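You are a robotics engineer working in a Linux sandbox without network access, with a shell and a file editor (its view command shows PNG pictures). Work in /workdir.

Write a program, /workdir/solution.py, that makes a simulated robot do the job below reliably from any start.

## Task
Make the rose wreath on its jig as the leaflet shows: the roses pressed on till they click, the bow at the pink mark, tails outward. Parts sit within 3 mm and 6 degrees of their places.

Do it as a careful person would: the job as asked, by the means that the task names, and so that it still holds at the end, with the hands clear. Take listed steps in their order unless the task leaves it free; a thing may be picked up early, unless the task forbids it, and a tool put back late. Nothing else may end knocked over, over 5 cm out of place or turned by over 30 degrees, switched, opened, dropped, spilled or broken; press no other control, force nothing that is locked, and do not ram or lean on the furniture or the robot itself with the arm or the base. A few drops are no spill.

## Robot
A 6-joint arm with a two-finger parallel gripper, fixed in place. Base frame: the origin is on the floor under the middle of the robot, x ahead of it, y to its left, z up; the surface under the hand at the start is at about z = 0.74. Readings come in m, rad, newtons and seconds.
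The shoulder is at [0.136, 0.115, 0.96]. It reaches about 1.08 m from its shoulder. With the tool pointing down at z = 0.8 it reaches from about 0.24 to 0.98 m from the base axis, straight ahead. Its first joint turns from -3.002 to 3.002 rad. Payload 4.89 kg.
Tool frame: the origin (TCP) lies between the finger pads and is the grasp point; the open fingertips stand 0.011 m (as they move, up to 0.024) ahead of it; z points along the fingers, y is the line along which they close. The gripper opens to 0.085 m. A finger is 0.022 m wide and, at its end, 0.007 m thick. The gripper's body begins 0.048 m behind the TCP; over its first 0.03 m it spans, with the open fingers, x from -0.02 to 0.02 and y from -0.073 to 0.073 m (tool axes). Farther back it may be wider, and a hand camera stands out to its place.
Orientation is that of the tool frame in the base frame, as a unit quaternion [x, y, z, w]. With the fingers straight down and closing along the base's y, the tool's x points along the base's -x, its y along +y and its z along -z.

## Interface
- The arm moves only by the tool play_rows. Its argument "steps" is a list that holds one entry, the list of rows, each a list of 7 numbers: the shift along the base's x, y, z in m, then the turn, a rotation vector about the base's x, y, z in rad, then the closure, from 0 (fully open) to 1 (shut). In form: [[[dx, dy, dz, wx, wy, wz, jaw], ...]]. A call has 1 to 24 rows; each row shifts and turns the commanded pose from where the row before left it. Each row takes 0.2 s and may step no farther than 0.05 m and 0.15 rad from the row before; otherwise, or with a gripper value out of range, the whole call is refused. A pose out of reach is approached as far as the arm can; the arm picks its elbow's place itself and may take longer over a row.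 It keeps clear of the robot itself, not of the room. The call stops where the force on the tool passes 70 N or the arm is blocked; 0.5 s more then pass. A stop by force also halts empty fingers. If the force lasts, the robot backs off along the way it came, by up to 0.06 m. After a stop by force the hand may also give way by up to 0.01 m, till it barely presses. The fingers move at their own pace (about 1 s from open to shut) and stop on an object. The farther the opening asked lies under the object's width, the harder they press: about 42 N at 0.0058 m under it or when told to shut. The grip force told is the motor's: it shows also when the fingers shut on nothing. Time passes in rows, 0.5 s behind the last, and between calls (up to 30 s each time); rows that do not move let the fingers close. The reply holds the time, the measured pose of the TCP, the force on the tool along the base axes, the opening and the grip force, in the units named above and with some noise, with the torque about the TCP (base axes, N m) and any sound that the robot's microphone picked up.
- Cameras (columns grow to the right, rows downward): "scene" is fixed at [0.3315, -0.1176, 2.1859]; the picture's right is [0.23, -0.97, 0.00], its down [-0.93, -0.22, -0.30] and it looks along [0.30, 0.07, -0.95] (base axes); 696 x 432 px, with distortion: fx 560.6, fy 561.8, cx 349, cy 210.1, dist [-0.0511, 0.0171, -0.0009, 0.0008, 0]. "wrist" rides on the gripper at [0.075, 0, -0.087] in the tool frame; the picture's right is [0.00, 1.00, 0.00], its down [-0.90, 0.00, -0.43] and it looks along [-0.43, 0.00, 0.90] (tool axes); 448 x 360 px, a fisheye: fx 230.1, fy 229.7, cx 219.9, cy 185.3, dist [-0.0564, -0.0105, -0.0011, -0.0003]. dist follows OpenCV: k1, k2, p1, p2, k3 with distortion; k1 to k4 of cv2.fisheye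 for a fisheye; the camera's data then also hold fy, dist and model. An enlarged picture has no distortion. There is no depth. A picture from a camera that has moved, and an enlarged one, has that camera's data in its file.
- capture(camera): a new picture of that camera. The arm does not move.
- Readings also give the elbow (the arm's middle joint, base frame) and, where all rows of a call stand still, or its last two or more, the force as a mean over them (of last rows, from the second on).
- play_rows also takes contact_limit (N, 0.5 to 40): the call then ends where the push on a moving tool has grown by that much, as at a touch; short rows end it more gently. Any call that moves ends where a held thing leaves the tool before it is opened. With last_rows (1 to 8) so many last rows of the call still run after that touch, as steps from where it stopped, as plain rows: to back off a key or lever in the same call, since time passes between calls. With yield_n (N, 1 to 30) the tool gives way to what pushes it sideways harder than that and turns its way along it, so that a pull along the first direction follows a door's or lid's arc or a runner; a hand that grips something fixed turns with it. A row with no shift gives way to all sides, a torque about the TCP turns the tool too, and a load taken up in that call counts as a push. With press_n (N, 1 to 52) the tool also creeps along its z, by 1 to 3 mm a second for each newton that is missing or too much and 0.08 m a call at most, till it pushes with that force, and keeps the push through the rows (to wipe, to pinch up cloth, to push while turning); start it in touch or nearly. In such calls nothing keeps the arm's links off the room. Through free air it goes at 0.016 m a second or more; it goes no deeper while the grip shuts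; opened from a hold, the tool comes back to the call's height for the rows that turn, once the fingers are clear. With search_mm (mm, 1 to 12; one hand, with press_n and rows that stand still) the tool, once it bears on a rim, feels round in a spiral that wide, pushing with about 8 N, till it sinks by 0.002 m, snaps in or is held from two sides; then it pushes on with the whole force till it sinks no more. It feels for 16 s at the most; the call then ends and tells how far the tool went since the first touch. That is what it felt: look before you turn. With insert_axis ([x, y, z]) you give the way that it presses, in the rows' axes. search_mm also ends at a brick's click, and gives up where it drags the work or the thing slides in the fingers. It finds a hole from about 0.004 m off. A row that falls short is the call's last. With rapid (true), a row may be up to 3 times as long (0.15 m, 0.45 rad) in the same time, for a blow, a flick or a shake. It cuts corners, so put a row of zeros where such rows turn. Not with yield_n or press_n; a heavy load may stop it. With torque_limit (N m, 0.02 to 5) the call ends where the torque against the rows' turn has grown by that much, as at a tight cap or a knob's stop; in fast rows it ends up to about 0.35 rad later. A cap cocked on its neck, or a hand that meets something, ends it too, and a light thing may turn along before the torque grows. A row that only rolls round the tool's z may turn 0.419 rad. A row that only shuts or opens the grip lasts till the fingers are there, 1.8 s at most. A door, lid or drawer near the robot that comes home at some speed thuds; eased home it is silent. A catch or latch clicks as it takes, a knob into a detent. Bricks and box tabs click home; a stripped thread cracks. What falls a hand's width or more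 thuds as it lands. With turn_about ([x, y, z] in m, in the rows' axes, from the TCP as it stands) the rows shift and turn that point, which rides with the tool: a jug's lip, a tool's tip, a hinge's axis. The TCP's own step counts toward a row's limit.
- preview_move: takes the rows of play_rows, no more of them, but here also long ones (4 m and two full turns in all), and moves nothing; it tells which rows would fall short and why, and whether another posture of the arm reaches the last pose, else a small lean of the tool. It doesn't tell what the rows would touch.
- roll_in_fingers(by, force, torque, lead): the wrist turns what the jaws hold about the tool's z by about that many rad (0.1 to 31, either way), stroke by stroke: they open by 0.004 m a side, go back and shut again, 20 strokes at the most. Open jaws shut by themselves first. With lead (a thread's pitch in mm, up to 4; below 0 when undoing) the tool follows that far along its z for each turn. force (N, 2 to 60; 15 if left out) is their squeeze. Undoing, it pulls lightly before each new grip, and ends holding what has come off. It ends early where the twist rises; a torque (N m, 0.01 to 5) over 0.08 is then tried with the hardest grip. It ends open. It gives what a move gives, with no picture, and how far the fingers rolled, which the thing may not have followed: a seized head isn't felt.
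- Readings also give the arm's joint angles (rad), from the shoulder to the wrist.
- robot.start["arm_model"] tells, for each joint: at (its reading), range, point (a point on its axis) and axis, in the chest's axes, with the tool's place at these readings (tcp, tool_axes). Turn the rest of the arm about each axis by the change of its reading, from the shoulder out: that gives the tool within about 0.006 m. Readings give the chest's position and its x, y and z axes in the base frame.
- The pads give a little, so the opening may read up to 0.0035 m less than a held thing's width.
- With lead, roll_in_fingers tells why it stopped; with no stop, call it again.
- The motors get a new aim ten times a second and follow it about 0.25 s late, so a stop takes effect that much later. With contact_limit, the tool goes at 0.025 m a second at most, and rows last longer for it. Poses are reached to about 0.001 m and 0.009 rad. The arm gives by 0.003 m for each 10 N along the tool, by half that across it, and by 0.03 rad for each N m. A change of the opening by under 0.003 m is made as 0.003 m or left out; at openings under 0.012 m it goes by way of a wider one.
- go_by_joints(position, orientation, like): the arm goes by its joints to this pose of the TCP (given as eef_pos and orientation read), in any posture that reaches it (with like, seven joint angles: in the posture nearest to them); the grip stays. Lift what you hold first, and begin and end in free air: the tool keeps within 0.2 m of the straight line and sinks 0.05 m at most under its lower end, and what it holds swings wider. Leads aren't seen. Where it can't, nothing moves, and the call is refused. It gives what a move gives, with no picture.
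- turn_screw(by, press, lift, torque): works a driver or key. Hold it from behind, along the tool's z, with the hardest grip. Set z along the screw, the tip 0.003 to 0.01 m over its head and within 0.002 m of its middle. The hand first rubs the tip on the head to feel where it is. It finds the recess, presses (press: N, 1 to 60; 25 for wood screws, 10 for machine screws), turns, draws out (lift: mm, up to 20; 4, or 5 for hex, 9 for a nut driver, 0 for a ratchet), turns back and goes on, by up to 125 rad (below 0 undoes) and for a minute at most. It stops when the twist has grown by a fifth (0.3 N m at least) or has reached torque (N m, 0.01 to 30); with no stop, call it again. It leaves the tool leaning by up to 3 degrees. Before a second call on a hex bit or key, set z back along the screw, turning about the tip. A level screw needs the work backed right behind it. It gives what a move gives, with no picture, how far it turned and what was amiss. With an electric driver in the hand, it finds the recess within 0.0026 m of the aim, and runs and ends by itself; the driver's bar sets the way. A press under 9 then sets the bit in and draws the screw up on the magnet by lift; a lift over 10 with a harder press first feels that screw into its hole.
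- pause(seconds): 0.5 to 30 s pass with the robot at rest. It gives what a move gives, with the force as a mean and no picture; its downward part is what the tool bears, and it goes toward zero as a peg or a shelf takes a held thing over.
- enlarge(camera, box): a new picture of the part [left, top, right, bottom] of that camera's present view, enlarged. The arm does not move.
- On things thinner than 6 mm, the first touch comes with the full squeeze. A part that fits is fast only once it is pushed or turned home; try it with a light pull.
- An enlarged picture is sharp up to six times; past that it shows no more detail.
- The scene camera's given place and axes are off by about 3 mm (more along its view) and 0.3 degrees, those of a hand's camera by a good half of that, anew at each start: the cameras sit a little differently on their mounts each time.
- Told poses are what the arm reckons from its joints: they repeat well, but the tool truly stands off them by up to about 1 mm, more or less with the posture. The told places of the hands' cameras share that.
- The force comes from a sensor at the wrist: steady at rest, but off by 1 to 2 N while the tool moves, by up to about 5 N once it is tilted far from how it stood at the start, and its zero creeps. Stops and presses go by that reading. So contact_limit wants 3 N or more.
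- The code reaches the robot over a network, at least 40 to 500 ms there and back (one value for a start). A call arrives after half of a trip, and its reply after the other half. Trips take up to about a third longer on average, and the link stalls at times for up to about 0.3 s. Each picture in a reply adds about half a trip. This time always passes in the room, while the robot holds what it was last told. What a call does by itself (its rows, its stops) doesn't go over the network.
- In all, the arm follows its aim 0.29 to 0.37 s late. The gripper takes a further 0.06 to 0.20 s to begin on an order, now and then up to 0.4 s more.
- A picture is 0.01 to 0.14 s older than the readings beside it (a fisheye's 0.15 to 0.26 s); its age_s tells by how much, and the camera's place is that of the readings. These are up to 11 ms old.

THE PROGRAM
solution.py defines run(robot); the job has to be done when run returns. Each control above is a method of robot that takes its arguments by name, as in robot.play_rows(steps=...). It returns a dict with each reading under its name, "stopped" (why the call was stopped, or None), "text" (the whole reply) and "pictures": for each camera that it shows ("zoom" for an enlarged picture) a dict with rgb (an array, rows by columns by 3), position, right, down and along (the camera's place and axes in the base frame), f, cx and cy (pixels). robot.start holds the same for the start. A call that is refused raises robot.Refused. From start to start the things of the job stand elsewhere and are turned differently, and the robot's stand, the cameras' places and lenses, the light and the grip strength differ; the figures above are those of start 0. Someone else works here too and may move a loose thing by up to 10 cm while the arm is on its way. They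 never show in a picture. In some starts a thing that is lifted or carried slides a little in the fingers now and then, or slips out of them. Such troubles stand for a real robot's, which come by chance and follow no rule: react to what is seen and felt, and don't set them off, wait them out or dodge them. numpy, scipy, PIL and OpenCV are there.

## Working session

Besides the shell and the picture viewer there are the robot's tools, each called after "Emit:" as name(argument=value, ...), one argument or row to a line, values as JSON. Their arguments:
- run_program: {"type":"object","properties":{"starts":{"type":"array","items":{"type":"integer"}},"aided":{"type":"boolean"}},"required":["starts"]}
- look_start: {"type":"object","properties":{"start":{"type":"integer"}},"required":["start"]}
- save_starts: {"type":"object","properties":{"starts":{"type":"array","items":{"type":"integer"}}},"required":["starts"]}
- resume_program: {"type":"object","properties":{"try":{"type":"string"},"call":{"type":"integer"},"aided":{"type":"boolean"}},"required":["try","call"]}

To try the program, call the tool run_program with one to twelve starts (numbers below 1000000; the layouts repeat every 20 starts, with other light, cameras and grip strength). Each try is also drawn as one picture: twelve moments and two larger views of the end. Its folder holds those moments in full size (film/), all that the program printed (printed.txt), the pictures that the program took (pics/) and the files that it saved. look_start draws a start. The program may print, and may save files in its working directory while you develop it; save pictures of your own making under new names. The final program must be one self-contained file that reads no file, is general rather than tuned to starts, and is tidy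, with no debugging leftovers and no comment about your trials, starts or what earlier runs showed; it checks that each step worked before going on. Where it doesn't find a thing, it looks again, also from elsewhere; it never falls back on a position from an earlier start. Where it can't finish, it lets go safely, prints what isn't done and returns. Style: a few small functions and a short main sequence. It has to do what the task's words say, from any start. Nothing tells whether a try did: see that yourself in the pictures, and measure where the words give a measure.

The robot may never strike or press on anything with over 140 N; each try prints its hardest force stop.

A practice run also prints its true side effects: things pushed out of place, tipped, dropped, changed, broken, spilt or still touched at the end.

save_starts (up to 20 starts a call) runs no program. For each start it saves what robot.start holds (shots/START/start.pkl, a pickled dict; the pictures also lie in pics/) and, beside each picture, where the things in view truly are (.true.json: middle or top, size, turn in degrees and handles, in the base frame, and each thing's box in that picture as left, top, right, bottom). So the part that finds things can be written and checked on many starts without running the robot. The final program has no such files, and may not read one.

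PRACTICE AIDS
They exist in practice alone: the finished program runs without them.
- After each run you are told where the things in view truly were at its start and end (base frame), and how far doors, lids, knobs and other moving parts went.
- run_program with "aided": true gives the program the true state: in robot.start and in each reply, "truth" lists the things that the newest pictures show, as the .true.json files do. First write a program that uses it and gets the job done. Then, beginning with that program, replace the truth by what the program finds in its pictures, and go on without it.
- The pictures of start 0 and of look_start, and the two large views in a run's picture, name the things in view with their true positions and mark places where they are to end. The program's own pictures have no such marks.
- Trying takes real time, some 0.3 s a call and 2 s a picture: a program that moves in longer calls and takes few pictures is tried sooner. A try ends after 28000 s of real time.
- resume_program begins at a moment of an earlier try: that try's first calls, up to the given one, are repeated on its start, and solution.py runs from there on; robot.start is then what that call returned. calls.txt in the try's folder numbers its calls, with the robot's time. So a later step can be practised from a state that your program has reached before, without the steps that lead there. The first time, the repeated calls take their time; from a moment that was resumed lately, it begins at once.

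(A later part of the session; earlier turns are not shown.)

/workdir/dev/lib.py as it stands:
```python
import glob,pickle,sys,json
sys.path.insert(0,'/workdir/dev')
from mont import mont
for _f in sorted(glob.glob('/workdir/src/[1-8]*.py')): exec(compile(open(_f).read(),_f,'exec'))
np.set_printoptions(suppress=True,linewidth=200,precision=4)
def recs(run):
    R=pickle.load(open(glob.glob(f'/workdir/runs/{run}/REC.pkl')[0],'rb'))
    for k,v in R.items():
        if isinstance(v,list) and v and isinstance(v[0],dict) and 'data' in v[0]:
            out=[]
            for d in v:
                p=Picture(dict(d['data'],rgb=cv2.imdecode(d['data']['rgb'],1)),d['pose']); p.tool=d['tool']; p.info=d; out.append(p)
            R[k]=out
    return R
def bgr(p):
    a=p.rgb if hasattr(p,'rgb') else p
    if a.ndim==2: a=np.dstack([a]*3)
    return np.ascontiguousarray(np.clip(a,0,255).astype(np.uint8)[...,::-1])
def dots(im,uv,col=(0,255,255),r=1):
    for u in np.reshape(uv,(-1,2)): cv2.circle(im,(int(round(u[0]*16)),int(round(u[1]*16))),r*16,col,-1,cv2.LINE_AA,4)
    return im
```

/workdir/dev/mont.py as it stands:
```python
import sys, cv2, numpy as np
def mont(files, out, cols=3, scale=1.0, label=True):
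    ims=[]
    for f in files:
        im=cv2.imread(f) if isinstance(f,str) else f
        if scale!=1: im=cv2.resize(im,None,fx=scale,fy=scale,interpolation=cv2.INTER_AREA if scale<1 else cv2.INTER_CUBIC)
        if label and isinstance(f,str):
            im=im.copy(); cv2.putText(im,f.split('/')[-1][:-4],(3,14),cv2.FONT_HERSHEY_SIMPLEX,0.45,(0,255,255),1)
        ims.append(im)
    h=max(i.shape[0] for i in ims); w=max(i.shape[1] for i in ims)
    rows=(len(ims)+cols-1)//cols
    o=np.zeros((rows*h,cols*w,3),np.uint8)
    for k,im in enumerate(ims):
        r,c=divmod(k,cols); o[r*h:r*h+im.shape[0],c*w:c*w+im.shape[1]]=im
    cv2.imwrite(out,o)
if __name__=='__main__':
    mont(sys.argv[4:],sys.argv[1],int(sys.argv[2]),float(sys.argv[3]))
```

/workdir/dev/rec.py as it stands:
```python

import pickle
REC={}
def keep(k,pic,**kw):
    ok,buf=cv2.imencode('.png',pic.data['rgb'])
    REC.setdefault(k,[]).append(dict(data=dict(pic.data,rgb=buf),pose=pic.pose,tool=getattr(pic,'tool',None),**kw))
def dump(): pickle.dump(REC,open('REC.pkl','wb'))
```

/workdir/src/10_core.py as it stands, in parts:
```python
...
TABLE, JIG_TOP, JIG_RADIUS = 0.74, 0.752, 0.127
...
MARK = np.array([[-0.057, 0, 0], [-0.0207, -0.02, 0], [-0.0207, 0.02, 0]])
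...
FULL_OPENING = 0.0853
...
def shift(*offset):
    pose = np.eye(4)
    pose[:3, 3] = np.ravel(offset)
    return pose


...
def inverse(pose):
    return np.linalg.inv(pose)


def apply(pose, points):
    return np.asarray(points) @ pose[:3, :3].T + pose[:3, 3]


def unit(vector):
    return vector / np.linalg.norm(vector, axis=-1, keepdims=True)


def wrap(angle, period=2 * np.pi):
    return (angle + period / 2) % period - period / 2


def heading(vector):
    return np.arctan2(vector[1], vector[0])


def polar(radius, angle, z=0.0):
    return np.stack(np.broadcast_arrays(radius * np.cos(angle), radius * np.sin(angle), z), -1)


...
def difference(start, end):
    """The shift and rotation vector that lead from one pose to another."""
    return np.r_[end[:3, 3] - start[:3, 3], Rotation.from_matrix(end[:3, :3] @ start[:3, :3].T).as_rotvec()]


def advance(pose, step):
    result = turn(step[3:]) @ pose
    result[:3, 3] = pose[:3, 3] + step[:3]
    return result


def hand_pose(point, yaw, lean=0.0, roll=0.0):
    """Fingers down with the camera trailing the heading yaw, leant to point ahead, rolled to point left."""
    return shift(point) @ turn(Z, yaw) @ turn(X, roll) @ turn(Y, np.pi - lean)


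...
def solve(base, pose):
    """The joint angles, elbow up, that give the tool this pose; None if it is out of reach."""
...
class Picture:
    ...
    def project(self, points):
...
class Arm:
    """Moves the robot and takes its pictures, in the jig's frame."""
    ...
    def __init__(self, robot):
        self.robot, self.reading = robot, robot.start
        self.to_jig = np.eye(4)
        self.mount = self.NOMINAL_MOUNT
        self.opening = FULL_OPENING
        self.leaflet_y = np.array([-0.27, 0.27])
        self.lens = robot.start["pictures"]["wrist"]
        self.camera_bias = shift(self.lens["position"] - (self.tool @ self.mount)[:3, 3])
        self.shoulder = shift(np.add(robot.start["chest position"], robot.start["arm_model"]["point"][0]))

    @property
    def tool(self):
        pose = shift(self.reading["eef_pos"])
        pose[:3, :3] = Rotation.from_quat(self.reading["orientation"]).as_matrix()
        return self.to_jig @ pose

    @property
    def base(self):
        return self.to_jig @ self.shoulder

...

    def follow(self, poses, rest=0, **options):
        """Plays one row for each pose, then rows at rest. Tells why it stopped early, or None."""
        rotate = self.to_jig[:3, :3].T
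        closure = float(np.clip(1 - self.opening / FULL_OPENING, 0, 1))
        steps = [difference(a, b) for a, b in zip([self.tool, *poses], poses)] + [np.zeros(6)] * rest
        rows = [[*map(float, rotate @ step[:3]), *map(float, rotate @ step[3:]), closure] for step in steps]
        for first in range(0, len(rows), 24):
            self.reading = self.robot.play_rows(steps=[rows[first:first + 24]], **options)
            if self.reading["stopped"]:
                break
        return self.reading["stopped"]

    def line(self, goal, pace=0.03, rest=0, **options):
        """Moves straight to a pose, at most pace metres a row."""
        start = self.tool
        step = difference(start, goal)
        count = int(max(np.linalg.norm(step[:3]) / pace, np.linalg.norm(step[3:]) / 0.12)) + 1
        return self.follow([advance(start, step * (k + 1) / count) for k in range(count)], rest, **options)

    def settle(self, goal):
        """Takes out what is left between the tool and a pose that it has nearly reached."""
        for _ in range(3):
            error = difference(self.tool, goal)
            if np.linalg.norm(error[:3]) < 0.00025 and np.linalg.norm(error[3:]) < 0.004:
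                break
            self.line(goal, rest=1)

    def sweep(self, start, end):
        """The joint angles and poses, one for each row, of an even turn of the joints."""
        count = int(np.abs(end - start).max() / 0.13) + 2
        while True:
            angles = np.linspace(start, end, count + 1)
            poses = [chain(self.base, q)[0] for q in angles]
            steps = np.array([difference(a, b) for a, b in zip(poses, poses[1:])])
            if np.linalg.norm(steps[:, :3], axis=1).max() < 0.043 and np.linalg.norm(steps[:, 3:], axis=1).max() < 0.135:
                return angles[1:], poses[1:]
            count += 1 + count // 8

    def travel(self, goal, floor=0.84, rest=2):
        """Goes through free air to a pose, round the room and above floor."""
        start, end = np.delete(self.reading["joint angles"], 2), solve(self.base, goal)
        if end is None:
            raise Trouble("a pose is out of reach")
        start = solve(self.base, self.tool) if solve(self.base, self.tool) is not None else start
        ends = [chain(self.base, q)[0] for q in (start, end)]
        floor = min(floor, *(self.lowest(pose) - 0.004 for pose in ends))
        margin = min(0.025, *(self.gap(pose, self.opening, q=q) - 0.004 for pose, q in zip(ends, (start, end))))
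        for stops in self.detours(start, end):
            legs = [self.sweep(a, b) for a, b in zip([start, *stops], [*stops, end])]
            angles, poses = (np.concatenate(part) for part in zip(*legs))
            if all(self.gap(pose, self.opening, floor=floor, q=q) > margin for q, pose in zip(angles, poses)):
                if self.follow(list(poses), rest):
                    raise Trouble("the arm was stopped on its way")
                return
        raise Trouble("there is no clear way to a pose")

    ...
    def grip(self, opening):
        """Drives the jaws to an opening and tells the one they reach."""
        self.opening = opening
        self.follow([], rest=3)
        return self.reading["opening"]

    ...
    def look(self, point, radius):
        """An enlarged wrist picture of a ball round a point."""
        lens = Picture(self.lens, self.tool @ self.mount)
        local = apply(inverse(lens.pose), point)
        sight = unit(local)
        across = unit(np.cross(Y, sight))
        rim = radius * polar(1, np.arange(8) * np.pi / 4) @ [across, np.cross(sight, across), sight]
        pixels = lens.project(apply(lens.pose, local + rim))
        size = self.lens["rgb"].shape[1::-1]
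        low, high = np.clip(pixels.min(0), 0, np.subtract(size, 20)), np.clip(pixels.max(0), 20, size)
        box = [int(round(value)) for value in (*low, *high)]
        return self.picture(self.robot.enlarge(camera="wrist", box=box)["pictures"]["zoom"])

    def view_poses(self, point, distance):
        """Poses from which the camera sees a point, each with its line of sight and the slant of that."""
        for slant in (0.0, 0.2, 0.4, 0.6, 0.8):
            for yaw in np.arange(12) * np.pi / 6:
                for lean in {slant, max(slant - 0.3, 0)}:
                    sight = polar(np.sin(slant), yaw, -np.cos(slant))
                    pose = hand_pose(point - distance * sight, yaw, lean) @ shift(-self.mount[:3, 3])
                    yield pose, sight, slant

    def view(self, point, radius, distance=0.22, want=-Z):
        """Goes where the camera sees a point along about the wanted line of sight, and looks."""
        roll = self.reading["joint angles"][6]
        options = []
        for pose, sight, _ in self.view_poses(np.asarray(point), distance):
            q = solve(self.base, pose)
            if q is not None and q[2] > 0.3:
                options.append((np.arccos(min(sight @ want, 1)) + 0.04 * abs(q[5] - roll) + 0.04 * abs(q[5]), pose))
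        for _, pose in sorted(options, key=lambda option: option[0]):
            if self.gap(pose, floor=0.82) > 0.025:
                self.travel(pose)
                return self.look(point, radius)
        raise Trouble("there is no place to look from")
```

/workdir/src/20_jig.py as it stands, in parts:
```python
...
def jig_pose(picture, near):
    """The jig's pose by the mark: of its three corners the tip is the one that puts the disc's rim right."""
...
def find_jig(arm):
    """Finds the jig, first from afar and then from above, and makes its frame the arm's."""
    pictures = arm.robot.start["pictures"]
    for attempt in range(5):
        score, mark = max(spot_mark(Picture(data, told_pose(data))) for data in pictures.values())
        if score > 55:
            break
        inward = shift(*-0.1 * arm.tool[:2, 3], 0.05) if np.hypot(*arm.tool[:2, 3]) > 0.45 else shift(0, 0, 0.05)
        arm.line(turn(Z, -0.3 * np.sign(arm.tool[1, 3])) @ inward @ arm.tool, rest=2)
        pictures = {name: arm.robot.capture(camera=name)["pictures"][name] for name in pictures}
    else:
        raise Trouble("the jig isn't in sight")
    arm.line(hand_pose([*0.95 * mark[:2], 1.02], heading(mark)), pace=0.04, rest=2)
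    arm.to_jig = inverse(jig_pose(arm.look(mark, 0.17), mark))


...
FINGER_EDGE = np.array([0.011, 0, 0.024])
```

Emit:
run_program(
  starts=[0],
  aided=true,
)

```text
start 0: the program ran to its end; ended at 100 s after 86 calls; force stops 0; side effects: none; picture: runs/006_start0/film.png
truly, at the start (base frame, m): dowelled boxwood arc middle [0.647, 0.173, 0.763], turned 1.0 degrees; plain boxwood arc middle [0.766, 0.19, 0.751], turned 3.0 degrees; dowelled boxwood arc middle [0.493, -0.221, 0.763], turned 11.0 degrees; plain boxwood arc middle [0.68, -0.325, 0.751], turned 9.0 degrees; leaf collar middle [0.865, 0.146, 0.746], turned -97.0 degrees; leaf collar middle [0.998, 0.259, 0.746], turned 0.0 degrees; leaf collar middle [0.816, -0.312, 0.746], turned -3.0 degrees; leaf collar middle [0.919, -0.364, 0.746], turned -5.0 degrees; berry pick middle [0.939, 0.208, 0.752], turned -154.0 degrees; berry pick middle [0.749, 0.371, 0.756], turned -83.0 degrees; bow pick middle [0.805, -0.496, 0.773], turned -72.0 degrees; rose head middle [0.515, 0.15, 0.761], turned 41.0 degrees; rose head middle [0.556, 0.345, 0.761], turned -165.0 degrees; rose head middle [0.531, -0.378, 0.761], turned -32.0 degrees; rose head middle [0.917, -0.471, 0.761], turned 33.0 degrees
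truly, at the end (base frame, m): dowelled boxwood arc middle [0.647, 0.173, 0.763], turned 1.0 degrees; plain boxwood arc middle [0.766, 0.19, 0.751], turned 3.0 degrees; dowelled boxwood arc middle [0.493, -0.221, 0.763], turned 11.0 degrees; plain boxwood arc middle [0.68, -0.325, 0.751], turned 9.0 degrees; leaf collar middle [0.865, 0.146, 0.746], turned -97.0 degrees; leaf collar middle [0.998, 0.259, 0.746], turned 0.0 degrees; leaf collar middle [0.816, -0.312, 0.746], turned -3.0 degrees; leaf collar middle [0.919, -0.364, 0.746], turned -5.0 degrees; berry pick middle [0.939, 0.208, 0.752], turned -154.0 degrees; berry pick middle [0.749, 0.371, 0.756], turned -83.0 degrees; bow pick middle [0.805, -0.496, 0.773], turned -72.0 degrees; rose head middle [0.515, 0.15, 0.761], turned 41.0 degrees; rose head middle [0.556, 0.345, 0.761], turned -165.0 degrees; rose head middle [0.531, -0.378, 0.761], turned -32.0 degrees; rose head middle [0.917, -0.471, 0.761], turned 33.0 degrees; leaflet middle [1.03, -0.056, 0.873], turned -91.0 degrees
0.3 -0.9]
[0.  0.  0.3 0.  0.  0. ] [-0.5  0.3  0.8  2.   0.3 -0.9]
[0.  0.  0.3 0.  0.  0. ] [-0.5  0.3  0.8  2.   0.3 -0.9]
[0.  0.  0.3 0.  0.  0. ] [-0.4  0.3  0.8  2.   0.3 -0.9]
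[-0.  -0.  -0.3 -0.  -0.  -0. ] [-0.4  0.3  0.8  2.   0.3 -0.9]
[-0.  -0.  -0.3 -0.  -0.  -0. ] [-0.4  0.3  0.8  2.   0.3 -0.9]
[-0.  -0.  -0.3 -0.  -0.  -0. ] [-0.4  0.3  0.8  2.   0.3 -0.9]
[-0.  -0.  -0.3 -0.  -0.  -0. ] [-0.6  0.2 -0.2  2.   0.3 -0.9]
[-0.  -0.  -0.3 -0.  -0.  -0. ] [-0.6  0.2 -0.1  2.   0.3 -0.9]
[0. 0. 0. 0. 3. 0.] [-0.6  0.2 -0.1  2.   0.3 -0.9]
[0. 0. 0. 0. 3. 0.] [-0.6  0.2 -0.1  2.   0.3 -0.9]
[0. 0. 0. 0. 3. 0.] [-0.5  0.3 -0.1 -1.5  9.9 -0.9]
[0. 0. 0. 0. 3. 0.] [-0.5  0.2 -0.1 -1.5  9.9 -0.9]
[-0. -0. -0. -0. -3. -0.] [-0.5  0.2 -0.1 -1.5  9.9 -0.9]
[-0. -0. -0. -0. -3. -0.] [-0.5  0.2 -0.1 -1.5  9.9 -0.9]
[-0. -0. -0. -0. -3. -0.] [-0.5  0.2 -0.1  2.   0.3 -0.9]
[-0. -0. -0. -0. -3. -0.] [-0.6  0.2 -0.1  2.   0.3 -0.9]
gain 1 [-0.1  0.2  0.3  2.   0.3 -0.9]
    [-0.2  0.5  0.4 -7.9 -1.2  7.3]
    [ 0.1 -0.7 -0.6  4.   0.6 -2.9]
    [ 0.   0.4  0.4  4.   0.6 -2.9]
    [ 0.   0.5  0.4 -5.9 -0.9  5.3]
gain 1 [-0.5  0.3 -0.2 -4.3  1.4 -2.9]
    [ 0.7  0.6  0.   4.6 -3.4  3.3]
    [ 0.1 -0.4  0.  -6.5  3.1  3.3]
    [ 0.1 -0.5  0.1  4.3 -1.4 -4.9]
    [-0.3  0.3 -0.1  4.3 -1.4 -4.9]
gain 1 [ 0.3 -1.   0.9  4.6 -3.4  5.3]
    [-0.1  0.1 -0.3  4.6 -3.4 -2.9]
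    [ 0.   0.2 -0.3 -6.5  3.1 -2.9]
    [ 0.   0.2 -0.3 -6.5  3.1 -2.9]
    [ 0.   0.1 -0.2  2.6 -3.7  5.3]
gain 0.5 [ 1.2 -0.1  0.1  4.3 -1.4 -0.9]
    [ 0.3 -0.7  0.1  4.6 -3.4 -0.9]
    [ 0.   0.8  0.  -6.5  3.1  7.3]
    [ 0.2 -0.4  0.3  4.6 -3.4 -0.9]
    [ 0.2 -0.3  0.3  4.6 -3.4 -0.9]
gain 0.5 [ 0.1  0.5 -0.4  1.4  4.3 -0.9]
    [ 0.1  0.5 -0.6  1.4  4.3 -0.9]
    [ 0.1 -0.3 -0.3  2.9 -5.6  7.3]
    [ 0.2 -0.2 -0.4  1.4  4.3 -0.9]
    [ 0.2 -0.5  0.6  1.4  4.3 -0.9]
gain 0.5 [ 0.5  0.1  0.6  4.6 -3.4 -0.9]
    [ 0.5  0.   0.5  2.6 -3.7 -0.9]
    [-0.3 -0.5 -0.6  2.6 -3.7 -0.9]
    [-0.3 -0.4 -0.7  2.6 -3.7 -0.9]
    [ 0.7 -0.1  0.3  1.1  6.2  7.3]
[0, 0, -4, 0, 0, 0] [ 0.8 -0.3 -3.6  1.1  6.2  7.3]
[0, 0, -4, 0, 0, 0] [ 0.4 -0.2 -7.6  1.1  6.2  7.3]
[0, 0, -4, 0, 0, 0] [  0.7  -0.2 -11.5   1.1   6.2   7.3]
[0, 0, -4, 0, 0, 0] [  0.8  -0.3 -15.7   1.1   6.2   7.3]
[0, 0, -4, 0, 0, 0] [  0.7  -0.1 -19.8   1.1   6.2   7.3]
[0, 0, -4, 0, 0, 0] [  0.9   0.  -23.5   1.1   6.2   7.3]
[0, 0, -4, 0, 0, 0] [  0.6  -0.2 -27.3   1.1   6.2   7.3]
[0, 0, -4, 0, 0, 0] [  0.6  -0.1 -31.4   1.1   6.2   7.3]
```

```bash
cd /workdir; cat runs/006*/printed.txt | head -60
```

```text
arrive [-0.3  0.3  0.   2.   0.3 -0.9]
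rest [-0.3  0.2  0.1  2.   0.3 -0.9]
rest [-0.3  0.2  0.   2.   0.3 -0.9]
rest [-0.3  0.2  0.   2.   0.3 -0.9]
[0.3 0.  0.  0.  0.  0. ] [ 0.4  0.5 -0.1  2.   0.3 -0.9]
[0.3 0.  0.  0.  0.  0. ] [ 0.4  0.4  0.   2.   0.3 -0.9]
[0.3 0.  0.  0.  0.  0. ] [ 0.4  0.4  0.   2.   0.3 -0.9]
[0.3 0.  0.  0.  0.  0. ] [ 2.  -0.2 -0.1  2.   0.3 -0.9]
[0.3 0.  0.  0.  0.  0. ] [ 2.  -0.2 -0.1  2.   0.3 -0.9]
[-0.3 -0.  -0.  -0.  -0.  -0. ] [ 1.9 -0.2 -0.1  2.   0.3 -0.9]
[-0.3 -0.  -0.  -0.  -0.  -0. ] [ 0.6  0.5  0.   2.   0.3 -0.9]
[-0.3 -0.  -0.  -0.  -0.  -0. ] [ 0.6  0.5  0.   2.   0.3 -0.9]
[-0.3 -0.  -0.  -0.  -0.  -0. ] [ 0.6  0.4  0.   2.   0.3 -0.9]
[-0.3 -0.  -0.  -0.  -0.  -0. ] [ 0.6  0.4  0.   2.   0.3 -0.9]
[0.  0.3 0.  0.  0.  0. ] [ 0.6  0.5  0.   2.   0.3 -0.9]
[0.  0.3 0.  0.  0.  0. ] [ 0.6  0.4  0.   2.   0.3 -0.9]
[0.  0.3 0.  0.  0.  0. ] [ 0.6  0.5  0.   2.   0.3 -0.9]
[0.  0.3 0.  0.  0.  0. ] [ 0.3  1.4  0.   2.   0.3 -0.9]
[0.  0.3 0.  0.  0.  0. ] [ 0.3  1.4  0.   2.   0.3 -0.9]
[-0.  -0.3 -0.  -0.  -0.  -0. ] [ 0.3  1.4  0.   2.   0.3 -0.9]
[-0.  -0.3 -0.  -0.  -0.  -0. ] [ 0.3  1.4  0.   2.   0.3 -0.9]
[-0.  -0.3 -0.  -0.  -0.  -0. ] [ 0.6  0.4 -0.3  2.   0.3 -0.9]
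[-0.  -0.3 -0.  -0.  -0.  -0. ] [ 0.6  0.4 -0.3  2.   0.3 -0.9]
[-0.  -0.3 -0.  -0.  -0.  -0. ] [ 0.6  0.4 -0.3  2.   0.3 -0.9]
[0.  0.  0.3 0.  0.  0. ] [ 0.6  0.4 -0.3  2.   0.3 -0.9]
[0.  0.  0.3 0.  0.  0. ] [ 0.6  0.4 -0.3  2.   0.3 -0.9]
[0.  0.  0.3 0.  0.  0. ] [-0.5  0.3  0.8  2.   0.3 -0.9]
[0.  0.  0.3 0.  0.  0. ] [-0.5  0.3  0.8  2.   0.3 -0.9]
[0.  0.  0.3 0.  0.  0. ] [-0.4  0.3  0.8  2.   0.3 -0.9]
[-0.  -0.  -0.3 -0.  -0.  -0. ] [-0.4  0.3  0.8  2.   0.3 -0.9]
[-0.  -0.  -0.3 -0.  -0.  -0. ] [-0.4  0.3  0.8  2.   0.3 -0.9]
[-0.  -0.  -0.3 -0.  -0.  -0. ] [-0.4  0.3  0.8  2.   0.3 -0.9]
[-0.  -0.  -0.3 -0.  -0.  -0. ] [-0.6  0.2 -0.2  2.   0.3 -0.9]
[-0.  -0.  -0.3 -0.  -0.  -0. ] [-0.6  0.2 -0.1  2.   0.3 -0.9]
[0. 0. 0. 0. 3. 0.] [-0.6  0.2 -0.1  2.   0.3 -0.9]
[0. 0. 0. 0. 3. 0.] [-0.6  0.2 -0.1  2.   0.3 -0.9]
[0. 0. 0. 0. 3. 0.] [-0.5  0.3 -0.1 -1.5  9.9 -0.9]
[0. 0. 0. 0. 3. 0.] [-0.5  0.2 -0.1 -1.5  9.9 -0.9]
[-0. -0. -0. -0. -3. -0.] [-0.5  0.2 -0.1 -1.5  9.9 -0.9]
[-0. -0. -0. -0. -3. -0.] [-0.5  0.2 -0.1 -1.5  9.9 -0.9]
[-0. -0. -0. -0. -3. -0.] [-0.5  0.2 -0.1  2.   0.3 -0.9]
[-0. -0. -0. -0. -3. -0.] [-0.6  0.2 -0.1  2.   0.3 -0.9]
gain 1 [-0.1  0.2  0.3  2.   0.3 -0.9]
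    [-0.2  0.5  0.4 -7.9 -1.2  7.3]
    [ 0.1 -0.7 -0.6  4.   0.6 -2.9]
    [ 0.   0.4  0.4  4.   0.6 -2.9]
    [ 0.   0.5  0.4 -5.9 -0.9  5.3]
gain 1 [-0.5  0.3 -0.2 -4.3  1.4 -2.9]
    [ 0.7  0.6  0.   4.6 -3.4  3.3]
    [ 0.1 -0.4  0.  -6.5  3.1  3.3]
    [ 0.1 -0.5  0.1  4.3 -1.4 -4.9]
    [-0.3  0.3 -0.1  4.3 -1.4 -4.9]
gain 1 [ 0.3 -1.   0.9  4.6 -3.4  5.3]
    [-0.1  0.1 -0.3  4.6 -3.4 -2.9]
    [ 0.   0.2 -0.3 -6.5  3.1 -2.9]
    [ 0.   0.2 -0.3 -6.5  3.1 -2.9]
    [ 0.   0.1 -0.2  2.6 -3.7  5.3]
gain 0.5 [ 1.2 -0.1  0.1  4.3 -1.4 -0.9]
    [ 0.3 -0.7  0.1  4.6 -3.4 -0.9]
    [ 0.   0.8  0.  -6.5  3.1  7.3]
```

```bash
cd /workdir
python3 - <<'EOF'
s=open('src/10_core.py').read()
a=s.index('    def follow(self'); b=s.index('    def sweep(self')
s=s[:a]+'''    def follow(self, poses, rest=0, **options):
        """Plays one row for each pose, then rows at rest. Tells why it stopped early, or None."""
        rotate = self.to_jig[:3, :3].T
        closure = float(np.clip(1 - self.opening / FULL_OPENING, 0, 1))
        steps = [difference(a, b) for a, b in zip([self.aim, *poses], poses)] + [np.zeros(6)] * rest
        rows = [[*map(float, rotate @ step[:3]), *map(float, rotate @ step[3:]), closure] for step in steps]
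        for first in range(0, len(rows), 24):
            self.reading = self.robot.play_rows(steps=[rows[first:first + 24]], **options)
            if self.reading["stopped"]:
                break
        self.aim = poses[-1] if len(poses) else self.aim
        lag = difference(self.aim, self.tool)
        if self.reading["stopped"] or np.linalg.norm(lag[:3]) > 0.002 or np.linalg.norm(lag[3:]) > 0.016:
            self.aim = self.tool
        return self.reading["stopped"]

    def line(self, goal, pace=0.03, rest=0, **options):
        """Moves straight to a pose, at most pace metres a row."""
        step = difference(self.aim, goal)
        count = int(max(np.linalg.norm(step[:3]) / pace, np.linalg.norm(step[3:]) / 0.12)) + 1
        return self.follow([advance(self.aim, step * (k + 1) / count) for k in range(count)], rest, **options)

    def settle(self, goal, point=np.zeros(3)):
        """Trims the arm's aim till a point of the tool stands right over its place in the goal pose."""
        for _ in range(5):
            miss = apply(goal, point) - apply(self.tool, point)
            twist = difference(self.tool, goal)[3:]
            twist *= np.abs(twist) > 0.007
            if np.hypot(*miss[:2]) < 0.00045 and not twist.any():
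                break
            self.line(advance(self.aim, 0.7 * np.r_[miss, twist]))
        self.aim = goal

'''+s[b:]
s=s.replace('''        self.opening = FULL_OPENING
''','''        self.aim, self.opening = self.tool, FULL_OPENING
''')
s=s.replace('''    @property
    def force(self):''','''    def reframe(self, jig):
        """Takes the jig's pose, given in the present frame, as the new frame."""
        self.to_jig, self.aim = inverse(jig) @ self.to_jig, inverse(jig) @ self.aim

    @property
    def force(self):''')
s=s.replace("start = solve(self.base, self.tool) if solve(self.base, self.tool) is not None else start","start = start if solve(self.base, self.aim) is None else solve(self.base, self.aim)")
a=s.index('        rim = radius * polar'); b=s.index('        box = [int(round')
s=s[:a]+'''        rim = local + radius * polar(1, np.arange(8) * np.pi / 4) @ [across, np.cross(sight, across), sight]
        flat = rim[:, :2] / np.maximum(rim[:, 2:], 0.02)
        corners = [[[x, y, 1] for x in (flat[:, 0].min(), flat[:, 0].max())] for y in (flat[:, 1].min(), flat[:, 1].max())]
        pixels = lens.project(apply(lens.pose, corners))
        size = self.lens["rgb"].shape[1::-1]
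        low = np.clip([pixels[:, 0, 0].max(), pixels[0, :, 1].max()], 0, np.subtract(size, 20))
        high = np.clip([pixels[:, 1, 0].min(), pixels[1, :, 1].min()], low + 20, size)
'''+s[b:]
s=s.replace("for lean in {slant, max(slant - 0.3, 0)}:","for lean in (slant, slant - 0.35):")
s=s.replace("yield pose, sight, slant","yield pose, sight").replace("each with its line of sight and the slant of that","each with its line of sight")
s=s.replace('''        for pose, sight, _ in self.view_poses''','''        for pose, sight in self.view_poses''')
s=s.replace('''                options.append((np.arccos(min(sight @ want, 1)) + 0.04 * abs(q[5] - roll) + 0.04 * abs(q[5]), pose))''','''                askew = np.arccos(min((pose @ self.mount)[:3, 2] @ sight, 1)) * radius / distance
                options.append((np.arccos(min(sight @ want, 1)) + askew + 0.04 * (abs(q[5] - roll) + abs(q[5])), pose))''')
open('src/10_core.py','w').write(s)
s=open('src/20_jig.py').read()
s=s.replace("arm.to_jig = inverse(jig_pose(arm.look(mark, 0.17), mark))","arm.reframe(jig_pose(arm.look(mark, 0.18), mark))").replace("@ inward @ arm.tool","@ inward @ arm.aim")
open('src/20_jig.py','w').write(s)
EOF
cat > dev/e3.py <<'EOF'
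def run(robot):
  try:
    arm=Arm(robot); find_jig(arm); REC['to_jig']=arm.to_jig
    M=MARK.mean(0)+[0,0,JIG_TOP]
    for yaw,z,back in ((0,0.95,0.0),(1.57,0.95,0.0),(-1.57,0.95,0),(-2.0,0.82,0.03),(2.0,0.82,0.03),(0,0.82,0.03)):
        goal=hand_pose([*M[:2],z],yaw)@shift(-back,0,0)
        arm.travel(goal,floor=0.79)
        keep('mark',arm.look(M,0.04))
    arm.grip(0); arm.follow([],rest=2)
    keep('finger',arm.look(apply(arm.tool,FINGER_EDGE),0.022)); arm.grip(FULL_OPENING)
    keep('leaflet',arm.view(np.array([0.22,0,0.8]),0.33,0.4,unit(np.array([0.5,0,-0.8]))))
    for x,y in ((0.14,0.34),(-0.24,0.34),(-0.22,0),(-0.24,-0.34),(0.14,-0.34)):
        keep('survey',arm.view(np.array([x,y,TABLE]),0.28,0.42))
    T=arm.reading['truth']; REC['truth']=T
    for t in sorted(T,key=lambda t:-wrap(heading(apply(arm.to_jig,t['centre']))+0.001)%(2*np.pi)):
        c=apply(arm.to_jig,t['centre'])
        if t['name'] in ('leaflet',) or 'block' in t['name']: continue
        try:
            keep(t['name'],arm.view(c,0.12 if 'arc' in t['name'] else 0.065),centre=c,truth=t)
            if 'pick' in t['name']:
                a=heading(c-arm.base[:3,3])
                for d in (-0.9,0.9): keep(t['name'],arm.view(c,0.065,want=polar(np.sin(0.6),a+d,-np.cos(0.6))),centre=c,truth=t)
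        except Trouble as e: print(t['name'],c,e)
  finally: dump()
EOF
cat src/10_core.py src/20_jig.py dev/rec.py dev/e3.py > solution.py; python3 -c "exec(open('solution.py').read())"
```

```text
(no output)
```

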